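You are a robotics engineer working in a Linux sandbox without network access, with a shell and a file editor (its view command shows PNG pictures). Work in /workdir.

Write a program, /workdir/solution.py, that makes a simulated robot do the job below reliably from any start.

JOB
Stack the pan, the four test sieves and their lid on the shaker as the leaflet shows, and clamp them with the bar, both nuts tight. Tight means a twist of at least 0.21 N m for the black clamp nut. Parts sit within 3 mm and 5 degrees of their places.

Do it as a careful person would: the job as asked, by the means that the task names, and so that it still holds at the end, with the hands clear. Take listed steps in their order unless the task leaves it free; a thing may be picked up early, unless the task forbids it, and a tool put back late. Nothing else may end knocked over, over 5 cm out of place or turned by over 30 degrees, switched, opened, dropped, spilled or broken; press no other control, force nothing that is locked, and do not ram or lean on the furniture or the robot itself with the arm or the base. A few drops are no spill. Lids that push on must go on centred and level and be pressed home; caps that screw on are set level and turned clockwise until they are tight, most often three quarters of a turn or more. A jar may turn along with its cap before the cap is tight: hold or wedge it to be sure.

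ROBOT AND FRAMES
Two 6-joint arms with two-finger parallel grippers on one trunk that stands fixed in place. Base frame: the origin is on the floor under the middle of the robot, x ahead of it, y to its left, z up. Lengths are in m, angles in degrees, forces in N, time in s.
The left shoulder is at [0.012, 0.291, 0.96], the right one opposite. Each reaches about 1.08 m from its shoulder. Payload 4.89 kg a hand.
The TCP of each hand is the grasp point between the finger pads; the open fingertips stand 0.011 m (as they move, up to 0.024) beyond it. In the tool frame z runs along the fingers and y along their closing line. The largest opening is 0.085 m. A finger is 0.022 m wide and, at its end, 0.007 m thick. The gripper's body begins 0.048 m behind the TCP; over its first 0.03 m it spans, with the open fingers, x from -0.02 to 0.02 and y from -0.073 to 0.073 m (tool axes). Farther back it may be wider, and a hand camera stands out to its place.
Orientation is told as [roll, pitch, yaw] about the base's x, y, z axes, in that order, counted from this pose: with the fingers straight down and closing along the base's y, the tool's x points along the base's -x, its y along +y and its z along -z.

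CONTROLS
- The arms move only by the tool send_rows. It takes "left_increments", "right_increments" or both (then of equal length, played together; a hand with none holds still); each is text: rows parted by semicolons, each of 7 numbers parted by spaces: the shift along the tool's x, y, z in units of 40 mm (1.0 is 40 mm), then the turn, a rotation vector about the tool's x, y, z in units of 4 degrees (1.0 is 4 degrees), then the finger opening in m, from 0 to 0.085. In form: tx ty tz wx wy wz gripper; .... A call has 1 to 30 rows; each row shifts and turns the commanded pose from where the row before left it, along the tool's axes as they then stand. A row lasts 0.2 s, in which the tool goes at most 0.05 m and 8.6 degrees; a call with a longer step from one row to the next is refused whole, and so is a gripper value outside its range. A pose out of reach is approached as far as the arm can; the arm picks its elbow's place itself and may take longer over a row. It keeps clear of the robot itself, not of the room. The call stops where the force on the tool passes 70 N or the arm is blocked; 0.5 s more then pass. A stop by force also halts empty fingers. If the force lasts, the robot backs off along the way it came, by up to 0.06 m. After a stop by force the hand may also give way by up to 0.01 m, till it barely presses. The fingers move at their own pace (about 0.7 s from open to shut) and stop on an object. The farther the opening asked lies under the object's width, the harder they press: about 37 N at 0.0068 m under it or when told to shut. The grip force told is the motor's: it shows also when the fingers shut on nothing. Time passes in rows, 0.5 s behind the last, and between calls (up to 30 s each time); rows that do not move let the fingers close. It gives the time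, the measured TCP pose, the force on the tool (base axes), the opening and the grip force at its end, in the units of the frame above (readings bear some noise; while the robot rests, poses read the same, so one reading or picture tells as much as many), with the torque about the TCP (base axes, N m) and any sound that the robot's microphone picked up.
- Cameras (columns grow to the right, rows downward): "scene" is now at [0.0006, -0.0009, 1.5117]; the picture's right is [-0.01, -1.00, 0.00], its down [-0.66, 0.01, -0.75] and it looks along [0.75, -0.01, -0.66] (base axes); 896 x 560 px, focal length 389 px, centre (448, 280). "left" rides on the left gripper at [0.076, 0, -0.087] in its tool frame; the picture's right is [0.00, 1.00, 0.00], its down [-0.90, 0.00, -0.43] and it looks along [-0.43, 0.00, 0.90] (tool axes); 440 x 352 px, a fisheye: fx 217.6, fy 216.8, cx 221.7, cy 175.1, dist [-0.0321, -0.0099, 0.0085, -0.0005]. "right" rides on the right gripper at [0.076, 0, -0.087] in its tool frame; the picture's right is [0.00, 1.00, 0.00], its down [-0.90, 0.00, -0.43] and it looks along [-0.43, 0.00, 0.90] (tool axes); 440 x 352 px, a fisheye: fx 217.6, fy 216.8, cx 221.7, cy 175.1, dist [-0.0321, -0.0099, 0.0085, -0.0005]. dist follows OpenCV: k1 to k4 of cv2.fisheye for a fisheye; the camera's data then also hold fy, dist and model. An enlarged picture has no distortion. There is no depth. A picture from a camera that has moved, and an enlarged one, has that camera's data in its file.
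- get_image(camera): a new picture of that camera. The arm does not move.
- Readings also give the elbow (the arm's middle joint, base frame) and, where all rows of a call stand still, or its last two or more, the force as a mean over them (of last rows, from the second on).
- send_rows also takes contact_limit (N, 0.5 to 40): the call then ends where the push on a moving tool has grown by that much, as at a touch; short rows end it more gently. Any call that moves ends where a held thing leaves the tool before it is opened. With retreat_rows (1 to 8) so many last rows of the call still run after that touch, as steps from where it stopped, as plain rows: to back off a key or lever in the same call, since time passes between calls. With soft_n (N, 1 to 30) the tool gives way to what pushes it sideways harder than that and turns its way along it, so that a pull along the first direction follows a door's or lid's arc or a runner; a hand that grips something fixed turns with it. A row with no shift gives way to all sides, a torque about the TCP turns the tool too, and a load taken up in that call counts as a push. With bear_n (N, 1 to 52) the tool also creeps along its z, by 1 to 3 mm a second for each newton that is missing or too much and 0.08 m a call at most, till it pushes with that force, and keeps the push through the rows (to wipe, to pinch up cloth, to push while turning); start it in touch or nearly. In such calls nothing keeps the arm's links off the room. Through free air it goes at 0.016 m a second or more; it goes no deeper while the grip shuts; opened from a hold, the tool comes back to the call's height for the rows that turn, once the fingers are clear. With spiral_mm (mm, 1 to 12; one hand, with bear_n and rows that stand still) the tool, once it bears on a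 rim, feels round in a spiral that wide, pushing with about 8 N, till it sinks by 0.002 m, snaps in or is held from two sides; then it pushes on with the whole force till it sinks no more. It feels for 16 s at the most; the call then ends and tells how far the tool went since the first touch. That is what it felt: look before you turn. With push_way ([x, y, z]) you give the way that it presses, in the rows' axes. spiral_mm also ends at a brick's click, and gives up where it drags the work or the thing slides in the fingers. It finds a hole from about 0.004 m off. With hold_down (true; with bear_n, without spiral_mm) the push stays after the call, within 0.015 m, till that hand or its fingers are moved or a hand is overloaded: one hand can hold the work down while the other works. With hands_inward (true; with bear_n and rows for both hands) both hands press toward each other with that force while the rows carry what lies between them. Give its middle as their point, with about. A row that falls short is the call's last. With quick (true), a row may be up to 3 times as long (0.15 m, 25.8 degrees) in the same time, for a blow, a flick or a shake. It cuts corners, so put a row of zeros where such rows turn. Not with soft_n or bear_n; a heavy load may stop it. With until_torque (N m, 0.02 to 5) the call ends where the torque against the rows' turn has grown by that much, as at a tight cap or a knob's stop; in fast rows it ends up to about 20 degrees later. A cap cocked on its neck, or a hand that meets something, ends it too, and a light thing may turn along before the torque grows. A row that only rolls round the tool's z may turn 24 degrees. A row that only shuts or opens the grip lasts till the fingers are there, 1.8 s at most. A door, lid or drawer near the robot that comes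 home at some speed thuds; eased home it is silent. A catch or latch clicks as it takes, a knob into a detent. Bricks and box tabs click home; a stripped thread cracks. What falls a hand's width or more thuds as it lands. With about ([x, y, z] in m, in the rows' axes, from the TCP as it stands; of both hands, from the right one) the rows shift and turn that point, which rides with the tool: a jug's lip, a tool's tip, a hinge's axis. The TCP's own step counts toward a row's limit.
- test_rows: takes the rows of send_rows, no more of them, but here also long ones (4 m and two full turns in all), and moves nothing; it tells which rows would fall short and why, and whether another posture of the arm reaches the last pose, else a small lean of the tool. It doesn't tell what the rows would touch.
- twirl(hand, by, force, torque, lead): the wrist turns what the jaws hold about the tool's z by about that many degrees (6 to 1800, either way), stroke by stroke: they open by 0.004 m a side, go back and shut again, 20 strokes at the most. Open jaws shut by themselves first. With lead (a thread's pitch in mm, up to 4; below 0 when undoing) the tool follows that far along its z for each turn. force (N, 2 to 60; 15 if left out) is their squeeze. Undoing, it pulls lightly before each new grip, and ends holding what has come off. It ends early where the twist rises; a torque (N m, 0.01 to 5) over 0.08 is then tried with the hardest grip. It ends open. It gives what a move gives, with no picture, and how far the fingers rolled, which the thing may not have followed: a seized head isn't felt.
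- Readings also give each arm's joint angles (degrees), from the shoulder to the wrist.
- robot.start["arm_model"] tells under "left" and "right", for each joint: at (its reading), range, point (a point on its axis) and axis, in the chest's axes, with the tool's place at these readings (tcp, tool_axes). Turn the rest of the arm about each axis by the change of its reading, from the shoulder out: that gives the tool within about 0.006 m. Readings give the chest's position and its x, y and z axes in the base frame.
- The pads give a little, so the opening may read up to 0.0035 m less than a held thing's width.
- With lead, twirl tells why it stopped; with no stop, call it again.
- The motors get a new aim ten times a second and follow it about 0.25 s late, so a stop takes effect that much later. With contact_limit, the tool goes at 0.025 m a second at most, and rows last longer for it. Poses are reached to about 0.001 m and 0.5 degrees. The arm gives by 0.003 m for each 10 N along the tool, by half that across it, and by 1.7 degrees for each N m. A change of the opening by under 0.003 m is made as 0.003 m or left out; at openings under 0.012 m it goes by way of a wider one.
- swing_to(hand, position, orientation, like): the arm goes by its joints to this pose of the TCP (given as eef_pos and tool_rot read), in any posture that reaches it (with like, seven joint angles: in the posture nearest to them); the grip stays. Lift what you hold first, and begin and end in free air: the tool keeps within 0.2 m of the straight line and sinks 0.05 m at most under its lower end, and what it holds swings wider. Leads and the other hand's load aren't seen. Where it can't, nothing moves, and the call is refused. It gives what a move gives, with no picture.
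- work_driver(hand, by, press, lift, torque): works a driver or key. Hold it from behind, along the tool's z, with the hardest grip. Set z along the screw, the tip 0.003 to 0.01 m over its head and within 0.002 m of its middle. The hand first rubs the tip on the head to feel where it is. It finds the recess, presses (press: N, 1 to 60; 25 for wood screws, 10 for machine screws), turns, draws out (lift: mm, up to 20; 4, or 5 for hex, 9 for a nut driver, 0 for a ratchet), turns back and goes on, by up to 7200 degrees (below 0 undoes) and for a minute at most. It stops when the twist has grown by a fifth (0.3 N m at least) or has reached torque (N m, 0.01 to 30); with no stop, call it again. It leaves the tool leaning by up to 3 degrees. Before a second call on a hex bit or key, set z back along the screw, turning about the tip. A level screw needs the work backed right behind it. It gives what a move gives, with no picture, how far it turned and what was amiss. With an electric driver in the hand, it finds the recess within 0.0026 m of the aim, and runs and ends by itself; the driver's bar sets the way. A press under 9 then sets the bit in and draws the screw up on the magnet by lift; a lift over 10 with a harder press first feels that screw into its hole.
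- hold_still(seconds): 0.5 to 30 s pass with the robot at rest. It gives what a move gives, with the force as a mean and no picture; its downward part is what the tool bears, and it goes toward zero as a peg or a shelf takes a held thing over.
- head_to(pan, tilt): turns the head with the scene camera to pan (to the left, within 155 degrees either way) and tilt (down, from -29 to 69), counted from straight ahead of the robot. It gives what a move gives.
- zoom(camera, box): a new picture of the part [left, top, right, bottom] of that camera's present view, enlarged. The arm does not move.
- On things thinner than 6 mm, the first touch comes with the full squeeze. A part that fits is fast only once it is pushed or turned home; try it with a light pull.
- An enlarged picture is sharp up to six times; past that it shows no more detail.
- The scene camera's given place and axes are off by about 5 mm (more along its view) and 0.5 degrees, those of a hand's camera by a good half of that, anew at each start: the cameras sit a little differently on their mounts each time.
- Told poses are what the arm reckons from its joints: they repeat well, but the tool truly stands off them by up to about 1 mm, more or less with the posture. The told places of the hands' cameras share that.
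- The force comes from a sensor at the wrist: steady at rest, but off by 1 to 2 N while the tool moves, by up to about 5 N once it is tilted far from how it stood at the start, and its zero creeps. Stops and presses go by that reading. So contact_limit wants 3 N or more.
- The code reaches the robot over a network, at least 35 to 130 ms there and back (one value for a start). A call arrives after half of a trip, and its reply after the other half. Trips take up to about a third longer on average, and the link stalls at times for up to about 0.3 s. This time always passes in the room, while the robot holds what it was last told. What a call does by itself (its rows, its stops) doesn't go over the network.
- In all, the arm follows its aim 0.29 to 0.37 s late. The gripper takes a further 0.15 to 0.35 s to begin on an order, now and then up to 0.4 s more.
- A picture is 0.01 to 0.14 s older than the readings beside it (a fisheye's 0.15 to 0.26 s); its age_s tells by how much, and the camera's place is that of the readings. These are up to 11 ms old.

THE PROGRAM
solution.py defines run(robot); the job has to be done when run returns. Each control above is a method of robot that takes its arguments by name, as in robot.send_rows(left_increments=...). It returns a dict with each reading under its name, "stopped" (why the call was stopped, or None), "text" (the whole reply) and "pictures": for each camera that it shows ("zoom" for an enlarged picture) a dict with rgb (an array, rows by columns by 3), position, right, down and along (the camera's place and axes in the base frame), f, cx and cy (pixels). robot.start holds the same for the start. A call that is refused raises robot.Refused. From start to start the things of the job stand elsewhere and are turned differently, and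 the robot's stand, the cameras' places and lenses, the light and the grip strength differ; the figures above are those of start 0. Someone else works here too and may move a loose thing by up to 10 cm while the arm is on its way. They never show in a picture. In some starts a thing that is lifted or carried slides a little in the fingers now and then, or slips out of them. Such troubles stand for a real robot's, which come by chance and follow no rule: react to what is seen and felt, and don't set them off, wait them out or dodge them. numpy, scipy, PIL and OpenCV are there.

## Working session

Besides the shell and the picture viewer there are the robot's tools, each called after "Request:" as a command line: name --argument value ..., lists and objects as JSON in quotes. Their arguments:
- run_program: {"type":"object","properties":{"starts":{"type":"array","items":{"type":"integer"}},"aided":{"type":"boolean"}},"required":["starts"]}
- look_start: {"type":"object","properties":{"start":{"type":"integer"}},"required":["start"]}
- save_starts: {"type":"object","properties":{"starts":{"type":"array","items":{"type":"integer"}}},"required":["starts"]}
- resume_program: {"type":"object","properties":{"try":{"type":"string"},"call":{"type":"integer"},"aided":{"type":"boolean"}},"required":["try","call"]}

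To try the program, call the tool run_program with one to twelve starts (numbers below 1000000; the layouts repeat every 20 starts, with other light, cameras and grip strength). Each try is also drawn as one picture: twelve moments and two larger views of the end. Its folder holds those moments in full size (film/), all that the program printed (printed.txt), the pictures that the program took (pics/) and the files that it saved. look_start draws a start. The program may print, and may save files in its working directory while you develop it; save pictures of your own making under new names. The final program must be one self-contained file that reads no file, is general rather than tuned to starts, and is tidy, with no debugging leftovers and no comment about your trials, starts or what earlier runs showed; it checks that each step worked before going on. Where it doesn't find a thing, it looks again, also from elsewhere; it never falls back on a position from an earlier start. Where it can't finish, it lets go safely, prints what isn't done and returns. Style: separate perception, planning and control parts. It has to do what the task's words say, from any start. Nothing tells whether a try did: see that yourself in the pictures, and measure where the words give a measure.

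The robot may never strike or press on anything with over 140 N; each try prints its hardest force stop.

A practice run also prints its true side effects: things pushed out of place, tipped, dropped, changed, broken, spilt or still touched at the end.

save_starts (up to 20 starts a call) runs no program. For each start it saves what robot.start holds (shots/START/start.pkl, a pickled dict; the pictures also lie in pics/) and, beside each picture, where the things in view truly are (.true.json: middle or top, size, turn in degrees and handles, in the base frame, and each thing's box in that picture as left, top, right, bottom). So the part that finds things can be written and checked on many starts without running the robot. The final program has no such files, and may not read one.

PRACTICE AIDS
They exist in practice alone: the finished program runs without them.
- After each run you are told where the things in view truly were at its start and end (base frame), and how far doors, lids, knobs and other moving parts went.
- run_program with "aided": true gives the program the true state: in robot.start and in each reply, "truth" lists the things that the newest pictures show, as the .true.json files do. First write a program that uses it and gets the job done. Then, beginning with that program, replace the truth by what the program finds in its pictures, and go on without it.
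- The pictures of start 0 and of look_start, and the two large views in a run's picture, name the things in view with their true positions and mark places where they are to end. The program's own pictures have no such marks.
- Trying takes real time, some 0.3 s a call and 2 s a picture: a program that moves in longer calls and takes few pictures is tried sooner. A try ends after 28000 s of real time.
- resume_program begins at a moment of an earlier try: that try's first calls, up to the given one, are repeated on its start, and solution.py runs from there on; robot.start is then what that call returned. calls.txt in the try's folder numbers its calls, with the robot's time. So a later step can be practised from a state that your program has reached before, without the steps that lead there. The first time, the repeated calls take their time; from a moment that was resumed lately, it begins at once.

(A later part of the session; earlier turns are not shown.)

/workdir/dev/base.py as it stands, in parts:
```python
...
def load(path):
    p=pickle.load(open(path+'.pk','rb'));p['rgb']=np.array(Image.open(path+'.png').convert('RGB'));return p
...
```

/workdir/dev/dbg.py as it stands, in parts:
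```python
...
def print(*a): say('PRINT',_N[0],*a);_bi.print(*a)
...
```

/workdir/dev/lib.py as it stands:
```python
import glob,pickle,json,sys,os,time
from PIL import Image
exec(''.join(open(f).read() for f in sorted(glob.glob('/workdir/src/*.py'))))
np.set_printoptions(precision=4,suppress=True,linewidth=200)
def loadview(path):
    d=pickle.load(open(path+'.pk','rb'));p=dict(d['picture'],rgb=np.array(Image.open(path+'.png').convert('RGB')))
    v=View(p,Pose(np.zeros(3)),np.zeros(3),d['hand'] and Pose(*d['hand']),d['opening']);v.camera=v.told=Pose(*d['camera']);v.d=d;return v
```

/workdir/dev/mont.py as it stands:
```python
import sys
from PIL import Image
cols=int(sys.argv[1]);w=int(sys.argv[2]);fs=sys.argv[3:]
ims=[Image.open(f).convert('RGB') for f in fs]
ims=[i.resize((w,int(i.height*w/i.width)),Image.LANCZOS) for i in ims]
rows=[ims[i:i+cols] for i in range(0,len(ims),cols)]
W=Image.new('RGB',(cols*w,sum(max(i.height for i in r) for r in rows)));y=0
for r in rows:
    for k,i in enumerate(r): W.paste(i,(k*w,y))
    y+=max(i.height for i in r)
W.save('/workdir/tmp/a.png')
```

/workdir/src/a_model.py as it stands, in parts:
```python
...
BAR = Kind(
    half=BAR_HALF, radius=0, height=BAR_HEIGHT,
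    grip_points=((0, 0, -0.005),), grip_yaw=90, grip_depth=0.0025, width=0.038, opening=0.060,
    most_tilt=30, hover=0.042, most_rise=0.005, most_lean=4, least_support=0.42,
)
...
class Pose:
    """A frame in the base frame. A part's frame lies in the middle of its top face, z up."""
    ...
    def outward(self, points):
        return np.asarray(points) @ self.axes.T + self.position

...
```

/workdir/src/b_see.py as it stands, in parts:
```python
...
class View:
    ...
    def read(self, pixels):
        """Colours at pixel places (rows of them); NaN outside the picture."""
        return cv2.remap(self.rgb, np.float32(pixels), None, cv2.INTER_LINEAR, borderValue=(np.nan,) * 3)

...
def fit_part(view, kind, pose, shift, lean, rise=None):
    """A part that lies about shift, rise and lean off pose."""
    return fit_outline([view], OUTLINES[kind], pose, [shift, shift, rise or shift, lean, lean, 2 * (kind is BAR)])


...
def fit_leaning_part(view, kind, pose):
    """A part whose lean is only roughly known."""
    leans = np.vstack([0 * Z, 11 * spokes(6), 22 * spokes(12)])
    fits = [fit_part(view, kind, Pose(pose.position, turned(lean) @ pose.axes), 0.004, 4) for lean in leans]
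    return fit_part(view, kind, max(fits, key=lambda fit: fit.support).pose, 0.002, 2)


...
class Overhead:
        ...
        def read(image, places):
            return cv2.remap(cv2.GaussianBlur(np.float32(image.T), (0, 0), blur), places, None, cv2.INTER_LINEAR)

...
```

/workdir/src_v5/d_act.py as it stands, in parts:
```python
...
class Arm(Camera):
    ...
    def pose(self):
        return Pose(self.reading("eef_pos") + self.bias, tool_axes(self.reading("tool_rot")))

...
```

View /workdir/tmp/a.png

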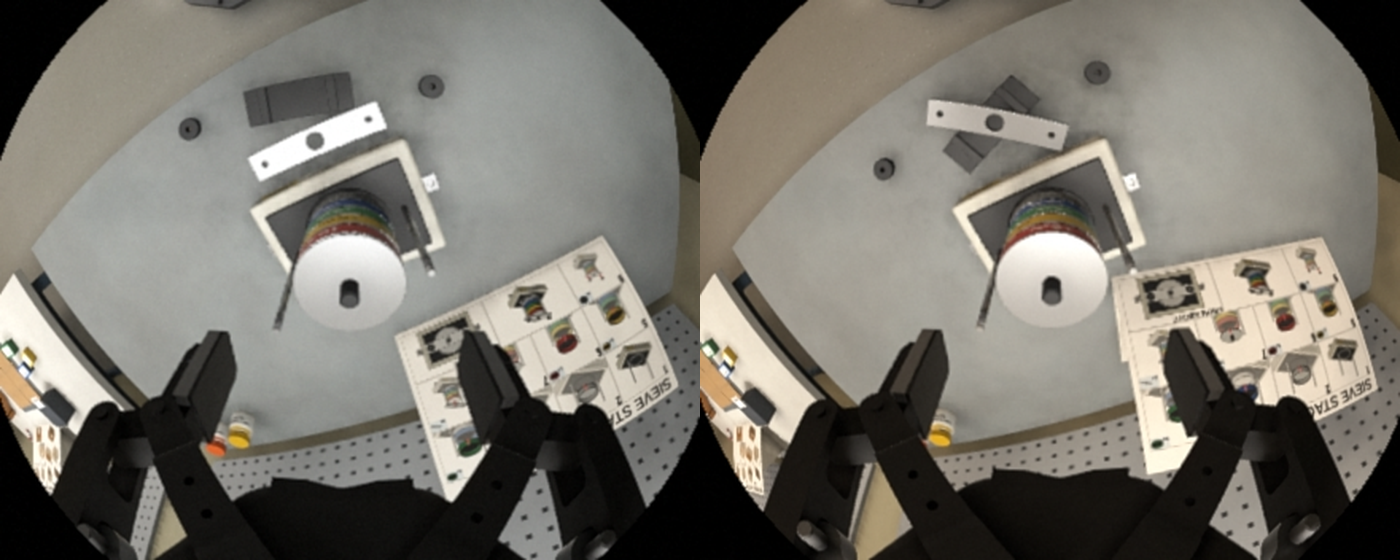

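```bash
cd /workdir; python3 - <<'E'
import pickle
for r,f in (('037_start100','v298_find0'),('037_start101','v322_find0'),('037_start101','v355_find0')):
    d=pickle.load(open(f'runs/{r}/{f}.pk','rb'))
    print(r,f)
    for t in d['truth']:
        if 'bar' in t['name'] or 'nut' in t['name']: print({k:v for k,v in t.items() if k not in('box','boxes')})
E
sed -n '/DROP.* bar/,$p' runs/037_start101/log.txt | grep -v "aim" | cut -c1-220 | head -70
```

```text
037_start100 v298_find0
{'name': 'clamp bar', 'centre': [0.757, 0.054, 0.745], 'size': [0.184, 0.038, 0.01], 'yaw': -92.0, 'tilt': 0, 'foot_top_z': [0.74, 0.75]}
{'name': 'black clamp nut', 'centre': [0.749, 0.221, 0.748], 'size': [0.032, 0.032, 0.017], 'yaw': -93.0, 'tilt': 0, 'foot_top_z': [0.74, 0.757]}
{'name': 'black clamp nut', 'centre': [0.655, -0.09, 0.748], 'size': [0.032, 0.032, 0.017], 'yaw': 26.0, 'tilt': 0, 'foot_top_z': [0.74, 0.757]}
{'name': 'bar rest', 'centre': [0.695, 0.059, 0.746], 'size': [0.14, 0.052, 0.013], 'yaw': -107.0, 'tilt': 0, 'foot_top_z': [0.74, 0.753]}
037_start101 v322_find0
{'name': 'clamp bar', 'centre': [0.721, 0.042, 0.755], 'size': [0.184, 0.038, 0.01], 'yaw': -129.0, 'tilt': 165, 'foot_top_z': [0.745, 0.764]}
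{'name': 'black clamp nut', 'centre': [0.715, 0.186, 0.748], 'size': [0.032, 0.032, 0.017], 'yaw': 25.0, 'tilt': 0, 'foot_top_z': [0.74, 0.757]}
{'name': 'black clamp nut', 'centre': [0.699, -0.132, 0.748], 'size': [0.032, 0.032, 0.017], 'yaw': -6.0, 'tilt': 0, 'foot_top_z': [0.74, 0.757]}
{'name': 'bar rest', 'centre': [0.721, 0.031, 0.746], 'size': [0.14, 0.052, 0.013], 'yaw': -69.0, 'tilt': 0, 'foot_top_z': [0.74, 0.753]}
037_start101 v355_find0
{'name': 'clamp bar', 'centre': [0.737, 0.023, 0.754], 'size': [0.184, 0.038, 0.01], 'yaw': -116.0, 'tilt': 167, 'foot_top_z': [0.745, 0.763]}
{'name': 'black clamp nut', 'centre': [0.715, 0.186, 0.748], 'size': [0.032, 0.032, 0.017], 'yaw': 25.0, 'tilt': 0, 'foot_top_z': [0.74, 0.757]}
{'name': 'black clamp nut', 'centre': [0.699, -0.132, 0.748], 'size': [0.032, 0.032, 0.017], 'yaw': -6.0, 'tilt': 0, 'foot_top_z': [0.74, 0.757]}
{'name': 'bar rest', 'centre': [0.736, 0.018, 0.746], 'size': [0.14, 0.052, 0.013], 'yaw': -58.0, 'tilt': 0, 'foot_top_z': [0.74, 0.753]}
DROP 317 bar 6 [0.7794 0.0528 0.9639]
PRINT 317 ; trying again
 #318 575.0 send l n2  [0.8024, 0.0594, 1.0077] [0.2, -19.7, -86.6] F [-0.6, -0.9, -0.2] T [0.11, -0.08, 0.01] w 0.0 22.1 
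 #319 577.0 send l n1  [0.8025, 0.0593, 1.0073] [0.2, -19.7, -86.7] F [-0.6, -0.3, -0.7] T [0.0, -0.07, 0.0] w 0.0601 0.1 
 #320 578.9 send l n6  [0.8022, 0.0593, 1.0527] [0.2, -19.7, -86.6] F [-0.8, -0.5, -0.2] T [0.06, -0.09, 0.01] w 0.0601 0.1 
 #321 582.8 send l n14  [0.7996, 0.0853, 1.1179] [0.2, -5.3, -24.4] F [0.6, 0.0, -0.3] T [-0.02, 0.1, -0.04] w 0.0853 0.1 
  find 322 bar [0.8633 0.0158 0.9389] 39 like 0.24
LANDED 322 bar [0.721, 0.042, 0.755] tilt 165 [0.745, 0.764]
 #323 586.0 send l n5  [0.7998, 0.0855, 1.117] [0.0, -4.8, -24.4] F [0.0, 0.0, 0.0] T [-0.01, 0.0, -0.02] w 0.0853 0.0 
  leaning 324 bar [0.8502 0.0307 0.9588] lean 24 like 0.44
 #325 589.7 send l n10  [0.7441, 0.0806, 0.9416] [0.0, -4.9, -26.1] F [0.3, 0.1, 0.3] T [-0.03, 0.06, -0.03] w 0.0853 0.1 
  find 326 bar [0.7219 0.0444 0.7629] -39 like 0.89
  fit 327 bar at [0.7208 0.0447 0.7612] d [-1.   0.3 -1.7] [-1.7 -2.5 -0.3] lean 3.0 sup 0.59 err [-0.2  2.7 -2.8] tilt 165
PLAN bar left cost 2.43 tool [ 0. 20. 51.] [ 0. 20. 90.]
 #328 597.1 send l n23  [0.8764, 0.0589, 0.9987] [-0.1, 20.1, 89.5] F [-0.9, -0.9, -0.6] T [0.08, -0.09, 0.03] w 0.0601 0.1 
  fit 330 rod at [0.875  0.0523 0.7934] d [-1.3  1.   1.1] [ 0.   0.  -0.1] lean 0.0 sup 0.65 
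 #331 601.0 send l n14  [0.7237, 0.0527, 0.8225] [-3.3, 19.5, 49.5] F [-0.9, -0.9, 0.1] T [0.15, -0.13, -0.01] w 0.0601 0.0 
  find 332 bar [0.7228 0.0437 0.7629] -39 like 1.01
  fit 333 bar at [0.7218 0.0444 0.7605] d [-1.   0.7 -2.4] [ 0.   0.  -0.3] lean 0.0 sup 0.63 err [ 0.8  2.4 -3.5] tilt 165
 #334 603.8 send l n2 {'contact_limit': 6} [0.7266, 0.0509, 0.8108] [-0.1, 20.0, 50.6] F [-0.8, -0.8, 0.4] T [0.11, -0.11, 0.0] w 0.0601 0.0 
 #335 606.1 send l n8 {'contact_limit': 6} [0.7266, 0.0506, 0.7777] [-0.1, 20.0, 50.6] F [-1.1, -0.8, 0.9] T [0.12, -0.17, 0.04] w 0.0601 0.0 
 #336 607.8 send l n1  [0.7235, 0.0536, 0.7875] [0.3, 20.1, 50.9] F [-18.1, 9.2, 23.4] T [0.31, 0.23, 0.05] w 0.0081 26.0 
PRINT 336 the fingers missed the bar; trying again
 #337 610.4 send l n1  [0.7241, 0.0538, 0.7886] [0.7, 20.2, 51.1] F [-0.6, -0.9, 0.3] T [0.12, -0.08, -0.02] w 0.0601 0.0 
 #338 611.9 send l n4  [0.726, 0.0505, 0.8085] [-0.1, 20.2, 50.9] F [-0.9, -0.4, 0.0] T [0.04, -0.11, -0.01] w 0.0601 0.0 
 #339 616.6 send l n18  [0.6634, 0.0764, 0.9302] [0.0, -5.4, -29.7] F [0.1, 0.7, 0.2] T [-0.08, 0.01, -0.03] w 0.0853 0.1 
  find 340 bar [0.7268 0.0359 0.7629] -33 like 0.95
  fit 341 bar at [0.7263 0.0363 0.7604] d [-0.5  0.4 -2.4] [-1.3 -2.8 -0.1] lean 3.1 sup 0.58 err [-1.7  3.3 -3.6] tilt 167
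 #342 620.3 send l n8  [0.724, 0.0371, 0.9516] [-0.1, 19.6, -30.1] F [-0.4, 0.2, 1.0] T [-0.07, -0.08, -0.01] w 0.0853 0.1 
  fit 343 bar at [0.7286 0.0349 0.7623] d [ 2.3 -1.4  1.9] [-2.7 -4.1 -0.1] lean 7.9 sup 0.62 err [ 0.6  1.9 -1.7] tilt 167
PLAN bar left cost 2.40 tool [ 0. 20. 57.] [ 0. 20. 90.]
 #344 626.2 send l n21  [0.8764, 0.0595, 0.9978] [0.2, 19.9, 89.6] F [-0.5, -0.7, 0.0] T [0.06, -0.01, 0.01] w 0.0601 0.0 
  fit 346 rod at [0.8753 0.0522 0.7935] d [-1.   0.9  1.1] [ 0.   0.  -0.1] lean 0.0 sup 0.66 
 #347 630.1 send l n14  [0.7261, 0.0456, 0.8245] [-8.6, 19.3, 54.0] F [-0.8, -0.5, -0.2] T [0.05, -0.12, 0.02] w 0.0601 0.1 
  fit 348 bar at [0.728  0.0359 0.76  ] d [-0.6  0.9 -2.4] [ 1.8  2.7 -0.1] lean 4.7 sup 0.64 err [ 0.   2.9 -4. ] tilt 167
 #349 631.7 send l n2 {'contact_limit': 6} [0.7284, 0.0448, 0.81] [-5.0, 19.4, 55.2] F [-0.7, -0.8, 0.2] T [0.1, -0.09, 0.02] w 0.0601 0.0 
 #350 634.0 send l n8 {'contact_limit': 6} [0.7309, 0.0439, 0.7771] [-5.0, 19.4, 55.2] F [-1.0, -0.8, 0.6] T [0.12, -0.12, 0.02] w 0.0601 0.0 
 #351 636.1 send l n1  [0.728, 0.0444, 0.7857] [-4.8, 19.5, 55.4] F [-15.0, 4.4, 21.1] T [0.2, 0.03, 0.06] w 0.0096 26.4 
PRINT 351 the fingers missed the bar; trying again
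 #352 638.5 send l n1  [0.7268, 0.045, 0.7883] [-4.2, 19.6, 55.7] F [-0.6, -1.0, 0.6] T [0.16, -0.11, -0.01] w 0.0601 0.0 
 #353 640.0 send l n4  [0.7306, 0.0432, 0.8073] [-4.9, 19.7, 54.9] F [-0.7, -1.1, -0.3] T [0.1, -0.08, -0.03] w 0.0601 0.1 
 #354 645.1 send l n19  [0.6715, 0.0702, 0.9296] [-0.1, -5.8, -30.1] F [-0.2, 0.3, -0.4] T [-0.07, -0.01, -0.03] w 0.0849 0.1 
  find 355 bar [0.736  0.0259 0.7629] -27 like 0.99
  fit 356 bar at [0.7342 0.026  0.7613] d [-1.8  0.1 -1.6] [-0.5 -3.4  1.4] lean 3.4 sup 0.60 err [-2.8  3.  -1.7] tilt 167
 #357 649.1 send l n8  [0.7188, 0.0339, 0.9514] [0.0, 20.3, -30.4] F [0.1, 0.8, 1.2] T [-0.17, -0.01, -0.01] w 0.0849 0.0 
  fit 358 bar at [0.7372 0.025  0.7621] d [ 3.  -0.9  0.8] [-2.  -3.2 -0.5] lean 7.0 sup 0.60 err [ 0.2  2.  -0.9] tilt 167
PLAN bar left cost 2.86 tool [-0. 20. 64.] [ 0. 20. 90.]
 #359 654.9 send l n21  [0.8771, 0.0591, 0.9987] [0.1, 19.8, 89.2] F [-0.5, -0.3, -0.4] T [0.01, -0.04, 0.01] w 0.0601 0.0 
  fit 361 rod at [0.8749 0.0521 0.793 ] d [-1.4  0.8  0.6] [ 0.   0.  -0.1] lean 0.0 sup 0.65 
 #362 658.5 send l n12  [0.734, 0.0337, 0.8235] [-7.7, 19.2, 61.6] F [-0.7, -0.7, 0.0] T [0.08, -0.06, 0.0] w 0.0601 0.1 
  fit 363 bar at [0.7368 0.0259 0.7599] d [-0.4  0.8 -2.2] [ 1.5  2.9 -0.1] lean 3.8 sup 0.65 err [-0.2  2.9 -3.1] tilt 167
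 #364 660.2 send l n2 {'contact_limit': 6} [0.7367, 0.0338, 0.8101] [-3.7, 19.2, 62.9] F [-0.8, -0.6, 0.2] T [0.06, -0.05, 0.0] w 0.0601 0.0 
 #365 662.5 send l n8 {'contact_limit': 6} [0.7393, 0.0328, 0.7771] [-3.7, 19.2, 62.9] F [-0.7, -1.2, 0.4] T [0.17, -0.08, 0.03] w 0.0601 0.1 
 #366 664.6 send l n1  [0.7362, 0.0325, 0.7772] [-3.6, 19.2, 63.0] F [-8.9, -0.9, 1.7] T [0.09, 0.09, 0.07] w 0.0068 26.2 
PRINT 366 the fingers missed the bar; trying again
 #367 666.7 send l n1  [0.7362, 0.0326, 0.7772] [-3.6, 19.2, 63.1] F [-0.9, -0.2, -0.3] T [-0.01, -0.11, 0.04] w 0.0595 0.1 
 #368 668.2 send l n4  [0.7393, 0.0338, 0.8078] [-3.6, 19.2, 62.6] F [-0.7, -0.3, 0.0] T [0.0, -0.07, 0.01] w 0.0595 0.1 
 #369 673.3 send l n20  [0.6797, 0.0621, 0.9412] [0.0, -5.5, -30.5] F [0.4, 0.6, -0.1] T [-0.12, 0.06, -0.03] w 0.0853 0.1 
  find 370 bar [0.7448 0.0204 0.7629] -15 like 1.19
  fit 371 bar at [0.7509 0.0185 0.7541] d [ 6.1 -1.9 -8.8] [-2.4  0.  -2.7] lean 2.4 sup 0.81 err [ 1.9  1.5 -3.9] tilt 178
 #372 677.0 send l n8  [0.7231, 0.0346, 0.9448] [-0.1, 19.9, -30.5] F [-0.3, 0.6, 0.9] T [-0.13, -0.05, -0.01] w 0.0853 0.1 
  fit 373 bar at [0.7509 0.0182 0.7537] d [ 0.1 -0.2 -0.4] [-0.6 -0.7  0.1] lean 3.0 sup 0.84 err [ 1.9  1.2 -4.3] tilt 178
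PLAN bar left cost 9.20 tool [   0.   20. -108.] [ 0. 20. 90.]
 #374 682.7 send l n21  [0.8765, 0.0596, 0.9976] [0.0, 19.8, 89.5] F [-0.9, -0.6, 0.0] T [0.05, -0.09, 0.03] w 0.0605 0.1 
  fit 376 rod at [0.875  0.0521 0.793 ] d [-1.3  0.8  0.6] [ 0.   0.  -0.1] lean 0.0 sup 0.67 
 #377 690.0 send l n30  [0.7478, 0.0131, 0.8867] [1.3, 17.3, -107.2] F [0.8, 2.2, 0.6] T [-0.35, 0.14, -0.03] w 0.0605 0.1 
 #378 691.5 send l n4  [0.7478, 0.0131, 0.8167] [1.3, 17.3, -107.1] F [0.6, 1.5, 0.7] T [-0.23, 0.13, -0.04] w 0.0605 0.1 
  fit 379 bar at [0.7518 0.0176 0.7548] d [ 0.9 -0.6  1.1] [-0.6  0.9 -0.1] lean 3.5 sup 0.88 err [ 2.8  0.6 -3.2] tilt 178
 #380 692.9 send l n2 {'contact_limit': 6} [0.7494, 0.013, 0.8056] [0.9, 16.7, -107.2] F [0.6, 1.4, 0.4] T [-0.2, 0.1, -0.01] w 0.0605 0.1 
 #381 695.2 send l n8 {'contact_limit': 6} [0.7496, 0.0111, 0.7724] [1.0, 16.7, -107.1] F [0.8, 2.0, 0.6] T [-0.32, 0.14, -0.02] w 0.0605 0.0 
```

```bash
cd /workdir; cat > dev/barlean.py <<'E'
exec(open('/workdir/dev/lib.py').read())
for f in sorted(glob.glob('/workdir/runs/037_start10[0135]/v*_bar0.pk'))+sorted(glob.glob('/workdir/runs/036_start10*/v*_bar0.pk')):
    v=loadview(f[:-3]);d=v.d
    if d['freedom'] is None or d['start'][0][2]>.78: continue
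    t=[t for t in d['truth'] if t['name']=='clamp bar']
    if not t: continue
    t=t[0];p=Pose(*d['start'])
    a=fit_part(v,BAR,p,.0025,3,.005);t0=time.time();b=fit_leaning_part(v,BAR,p)
    print(f[-25:],t['tilt'],'plain %.1f %.2f'%(a.pose.lean,a.support),np.round((a.pose.outward(-.005*Z)-t['centre'])*1000,1),'multi %.1f %.2f'%(b.pose.lean,b.support),np.round((b.pose.outward(-.005*Z)-t['centre'])*1000,1),'%.1fs'%(time.time()-t0))
E
python3 dev/barlean.py; python3 dev/mont.py 2 700 runs/037_start101/v327_bar0.png runs/037_start101/v343_bar0.png
```

```text
037_start100/v287_bar0.pk 0 plain 2.3 0.84 [-1.1 -1.5  1.1] multi 1.2 0.84 [-1.2 -1.5  1.1] 2.2s
037_start100/v303_bar0.pk 0 plain 0.7 0.87 [-0.4 -0.9 -0.2] multi 0.8 0.87 [-0.4 -0.9 -0.2] 2.3s
037_start100/v305_bar0.pk 0 plain 1.0 0.88 [ 0.1 -1.4 -0.2] multi 1.1 0.87 [ 0.1 -1.4 -0.2] 2.3s
037_start100/v310_bar0.pk 0 plain 0.6 0.87 [-0.4 -1.3 -0.4] multi 0.7 0.86 [-0.3 -1.3 -0.5] 1.7s
037_start100/v312_bar0.pk 0 plain 1.0 0.88 [ 0.1 -1.7 -0.2] multi 1.0 0.88 [ 0.1 -1.7 -0.2] 1.6s
037_start100/v317_bar0.pk 0 plain 0.5 0.86 [-0.4 -1.2 -0.3] multi 0.6 0.86 [-0.4 -1.2 -0.4] 1.5s
037_start100/v319_bar0.pk 0 plain 1.0 0.88 [ 0.  -1.6 -0.2] multi 1.0 0.88 [ 0.  -1.6 -0.2] 1.5s
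037_start100/v324_bar0.pk 0 plain 0.4 0.86 [-0.5 -1.3 -0.4] multi 0.6 0.86 [-0.4 -1.3 -0.5] 2.0s
037_start100/v326_bar0.pk 0 plain 0.9 0.88 [-0.  -1.6 -0.1] multi 1.0 0.88 [-0.  -1.5 -0.1] 2.2s
037_start101/v311_bar0.pk 0 plain 1.2 0.72 [3.  1.4 0.1] multi 1.2 0.72 [3.  1.3 0.1] 2.0s
037_start101/v327_bar0.pk 165 plain 3.0 0.59 [0.  2.6 1.2] multi 13.9 0.79 [ 2.   1.9 -0.4] 2.0s
037_start101/v333_bar0.pk 165 plain 5.3 0.65 [0.6 2.7 1.7] multi 14.6 0.87 [ 1.   2.1 -0.1] 1.7s
037_start101/v341_bar0.pk 167 plain 3.1 0.58 [-1.5  3.2  1.5] multi 12.5 0.78 [ 1.8  1.2 -0.1] 2.0s
037_start101/v343_bar0.pk 167 plain 8.1 0.61 [1.3 1.7 3.3] multi 12.5 0.83 [ 1.9  1.1 -0.1] 1.9s
037_start101/v348_bar0.pk 167 plain 2.8 0.64 [0.2 2.7 1.4] multi 12.9 0.86 [0.6 2.3 0.5] 1.7s
037_start101/v356_bar0.pk 167 plain 3.4 0.60 [-2.5  2.9  2.3] multi 11.9 0.78 [ 1.8  1.5 -0.2] 2.0s
037_start101/v358_bar0.pk 167 plain 8.0 0.60 [0.9 1.8 2.9] multi 11.8 0.82 [ 1.9  1.3 -0.4] 1.9s
037_start101/v363_bar0.pk 167 plain 4.4 0.68 [-0.3  3.1  1.8] multi 12.4 0.87 [0.3 2.4 0.2] 1.7s
037_start101/v371_bar0.pk 178 plain 2.4 0.81 [1.9 1.2 0.1] multi 2.4 0.82 [1.9 1.3 0.1] 1.9s
037_start101/v373_bar0.pk 178 plain 3.0 0.84 [ 2.   1.  -0.3] multi 3.0 0.85 [ 2.   1.  -0.3] 1.9s
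037_start101/v379_bar0.pk 178 plain 3.5 0.88 [2.8 0.3 0.8] multi 3.5 0.88 [2.8 0.3 0.8] 1.7s
037_start103/v279_bar0.pk 0 plain 3.7 0.79 [0.7 0.4 0.9] multi 1.6 0.79 [0.6 0.5 0.8] 1.8s
037_start103/v295_bar0.pk 0 plain 1.4 0.84 [ 0.1 -0.1 -0.3] multi 1.5 0.84 [ 0.1 -0.1 -0.3] 2.0s
037_start103/v297_bar0.pk 0 plain 2.0 0.85 [ 0.5 -0.3 -0.4] multi 2.0 0.85 [ 0.5 -0.3 -0.4] 1.9s
037_start103/v302_bar0.pk 0 plain 1.0 0.83 [ 0.1 -0.3 -0.4] multi 1.0 0.83 [ 0.2 -0.3 -0.5] 1.6s
037_start103/v304_bar0.pk 0 plain 2.0 0.85 [ 0.5 -0.1 -0.7] multi 2.0 0.85 [ 0.5 -0.1 -0.7] 1.6s
037_start103/v309_bar0.pk 0 plain 1.0 0.83 [ 0.2 -0.  -0.6] multi 1.0 0.84 [ 0.3 -0.  -0.7] 2.1s
037_start103/v311_bar0.pk 0 plain 2.1 0.85 [ 0.7 -0.1 -0.5] multi 2.0 0.85 [ 0.7 -0.1 -0.6] 2.1s
037_start103/v316_bar0.pk 0 plain 0.9 0.83 [-0.1  0.1 -0.3] multi 1.0 0.84 [-0.   0.  -0.6] 2.0s
037_start103/v318_bar0.pk 0 plain 2.1 0.85 [ 0.7 -0.2 -0.4] multi 2.1 0.85 [ 0.7 -0.2 -0.4] 1.6s
037_start105/v300_bar0.pk 0 plain 2.9 0.81 [-1.1 -0.6 -0.1] multi 2.7 0.81 [-1.1 -0.6 -0.2] 1.6s
037_start105/v312_bar0.pk 0 plain 1.0 0.87 [-1.4  0.2 -0.6] multi 1.1 0.88 [-1.3  0.2 -0.8] 1.6s
037_start105/v314_bar0.pk 0 plain 1.2 0.88 [-1.2  0.2 -0.7] multi 1.2 0.88 [-1.2  0.2 -0.7] 1.7s
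037_start105/v319_bar0.pk 0 plain 1.2 0.82 [-3.4  1.4  3. ] multi 0.9 0.87 [-1.4  0.2 -0.8] 1.5s
037_start105/v321_bar0.pk 0 plain 1.3 0.89 [-1.3  0.4 -0.6] multi 1.2 0.89 [-1.3  0.4 -0.7] 1.9s
037_start105/v326_bar0.pk 0 plain 0.8 0.87 [-1.2  0.3 -0.6] multi 0.9 0.88 [-1.2  0.3 -0.6] 2.0s
037_start105/v328_bar0.pk 0 plain 1.2 0.89 [-1.   0.2 -0.5] multi 1.1 0.88 [-1.   0.2 -0.5] 1.6s
037_start105/v333_bar0.pk 0 plain 0.9 0.82 [-2.9  1.1  2.4] multi 1.0 0.87 [-1.3  0.1 -0.6] 1.7s
037_start105/v335_bar0.pk 0 plain 1.3 0.88 [-1.2  0.3 -0.4] multi 1.2 0.88 [-1.2  0.2 -0.4] 2.2s
```

View /workdir/tmp/a.png

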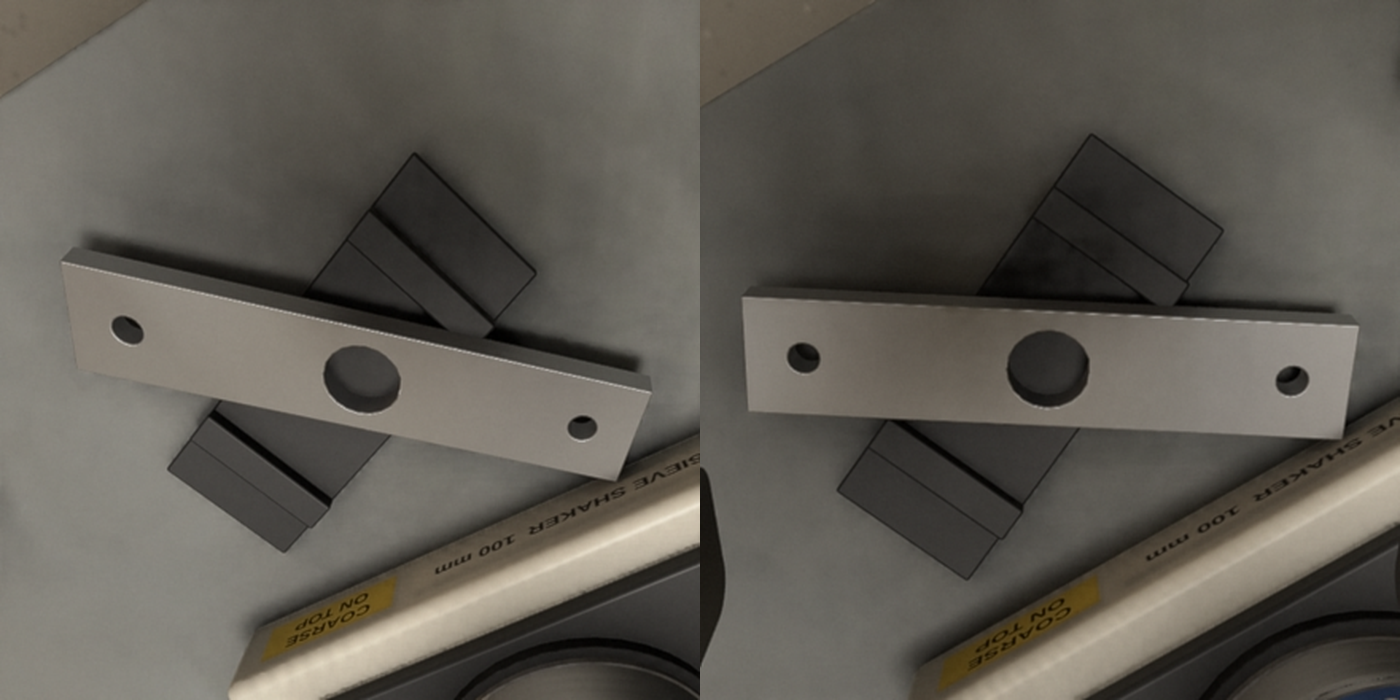

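```bash
cd /workdir; python3 dev/nuts.py '037_start101,029_start5[0-6]' 2>&1 | head -50; ls runs/038*/z_nut*.png; ls runs/037_start101/v*nut0.png
```

```text
start106/z_nutleft0.pk tilt 0 like 1.00 up 0.66 head 0.36 side 0.39 -> lean 0 1.9s [1.2 1.4 1.6]
start106/z_nutleft1.pk tilt 0 like 0.89 up 0.62 head 0.35 side 0.39 -> lean 0 1.7s [0.9 0.9 1.4]
tart107/z_nutright0.pk tilt 90 like 0.72 up 0.28 head 0.27 side 0.41 -> lean 86 1.4s [ 2.4  1.2 -1.2]
start108/z_nutleft0.pk tilt 0 like 1.07 up 0.58 head 0.31 side 0.39 -> lean 0 1.6s [-0.9 -0.9 -0.3]
start108/z_nutleft1.pk tilt 0 like 1.02 up 0.73 head 0.30 side 0.42 -> lean 0 1.4s [-2.1 -2.3 -2.1]
start108/z_nutleft2.pk tilt 0 like 0.99 up 0.74 head 0.33 side 0.40 -> lean 0 1.4s [-1.9 -1.9 -2.4]
start109/z_nutleft0.pk tilt 180 like 0.54 up 0.69 head 0.66 side 0.39 -> lean 0 1.5s [ 2.4  4.4 -8.1]
_start101/v402_nut0.pk up 0.66 head 0.34 side 0.38 -> lean 0 1.8s
_start101/v414_nut0.pk up 0.64 head 0.64 side 0.37 -> lean 1 2.2s
_start101/v419_nut0.pk up 0.34 head 0.62 side 0.40 -> lean 179 2.4s
_start101/v424_nut0.pk up 0.63 head 0.68 side 0.42 -> lean 180 2.1s
_start101/v429_nut0.pk up 0.34 head 0.62 side 0.40 -> lean 179 2.4s
_start101/v434_nut0.pk up 0.62 head 0.68 side 0.42 -> lean 180 1.6s
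_start101/v439_nut0.pk up 0.51 head 0.63 side 0.40 -> lean 180 2.1s
_start101/v464_nut0.pk up 0.17 head 0.21 side 0.50 -> lean 88 1.4s
_start101/v474_nut0.pk up 0.20 head 0.20 side 0.29 -> lean 85 1.3s
_start101/v481_nut0.pk up 0.14 head 0.18 side 0.51 -> lean 89 1.2s
_start101/v498_nut0.pk up 0.23 head 0.20 side 0.29 -> lean 96 1.2s
_start101/v505_nut0.pk up 0.13 head 0.14 side 0.18 -> lean 91 1.4s
_start101/v511_nut0.pk up 0.13 head 0.13 side 0.21 -> lean 98 1.2s
_start101/v518_nut0.pk up 0.24 head 0.25 side 0.53 -> lean 90 1.6s
_start101/v523_nut0.pk up 0.22 head 0.22 side 0.55 -> lean 90 1.5s
9_start50/v177_nut0.pk up 0.69 head 0.33 side 0.35 -> lean 0 2.1s
9_start50/v197_nut0.pk up 0.73 head 0.30 side 0.39 -> lean 0 2.0s
9_start51/v194_nut0.pk up 0.69 head 0.32 side 0.36 -> lean 0 1.7s
9_start51/v214_nut0.pk up 0.74 head 0.35 side 0.39 -> lean 0 1.7s
9_start52/v180_nut0.pk up 0.69 head 0.34 side 0.33 -> lean 0 1.6s
9_start52/v200_nut0.pk up 0.67 head 0.33 side 0.36 -> lean 0 2.2s
9_start53/v180_nut0.pk up 0.71 head 0.32 side 0.35 -> lean 0 2.3s
9_start53/v200_nut0.pk up 0.71 head 0.36 side 0.38 -> lean 0 2.2s
9_start54/v177_nut0.pk up 0.71 head 0.32 side 0.36 -> lean 0 2.2s
9_start54/v197_nut0.pk up 0.71 head 0.34 side 0.39 -> lean 0 2.0s
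9_start55/v174_nut0.pk up 0.67 head 0.32 side 0.34 -> lean 0 1.7s
9_start55/v194_nut0.pk up 0.72 head 0.35 side 0.38 -> lean 0 1.7s
9_start56/v174_nut0.pk up 0.69 head 0.33 side 0.37 -> lean 0 2.0s
9_start56/v194_nut0.pk up 0.73 head 0.35 side 0.37 -> lean 0 2.0s
runs/038_start106/z_nutleft0.png
runs/038_start106/z_nutleft1.png
runs/038_start107/z_nutright0.png
runs/038_start108/z_nutleft0.png
runs/038_start108/z_nutleft1.png
runs/038_start108/z_nutleft2.png
runs/038_start109/z_nutleft0.png
runs/037_start101/v402_nut0.png
runs/037_start101/v407_nut0.png
runs/037_start101/v414_nut0.png
runs/037_start101/v419_nut0.png
runs/037_start101/v424_nut0.png
runs/037_start101/v429_nut0.png
runs/037_start101/v434_nut0.png
runs/037_start101/v439_nut0.png
runs/037_start101/v444_nut0.png
runs/037_start101/v446_nut0.png
runs/037_start101/v449_nut0.png
runs/037_start101/v453_nut0.png
runs/037_start101/v458_nut0.png
runs/037_start101/v461_nut0.png
runs/037_start101/v464_nut0.png
runs/037_start101/v467_nut0.png
runs/037_start101/v474_nut0.png
runs/037_start101/v477_nut0.png
runs/037_start101/v481_nut0.png
runs/037_start101/v484_nut0.png
runs/037_start101/v489_nut0.png
runs/037_start101/v495_nut0.png
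runs/037_start101/v498_nut0.png
runs/037_start101/v501_nut0.png
runs/037_start101/v505_nut0.png
runs/037_start101/v508_nut0.png
runs/037_start101/v511_nut0.png
runs/037_start101/v514_nut0.png
runs/037_start101/v518_nut0.png
runs/037_start101/v523_nut0.png
runs/037_start101/v526_nut0.png
```

```bash
cd /workdir; R=runs; python3 dev/mont.py 4 350 $R/038_start106/z_nutleft0.png $R/038_start107/z_nutright0.png $R/038_start109/z_nutleft0.png $R/037_start101/v402_nut0.png $R/037_start101/v414_nut0.png $R/037_start101/v419_nut0.png $R/037_start101/v464_nut0.png $R/037_start101/v518_nut0.png
```

```text
(no output)
```

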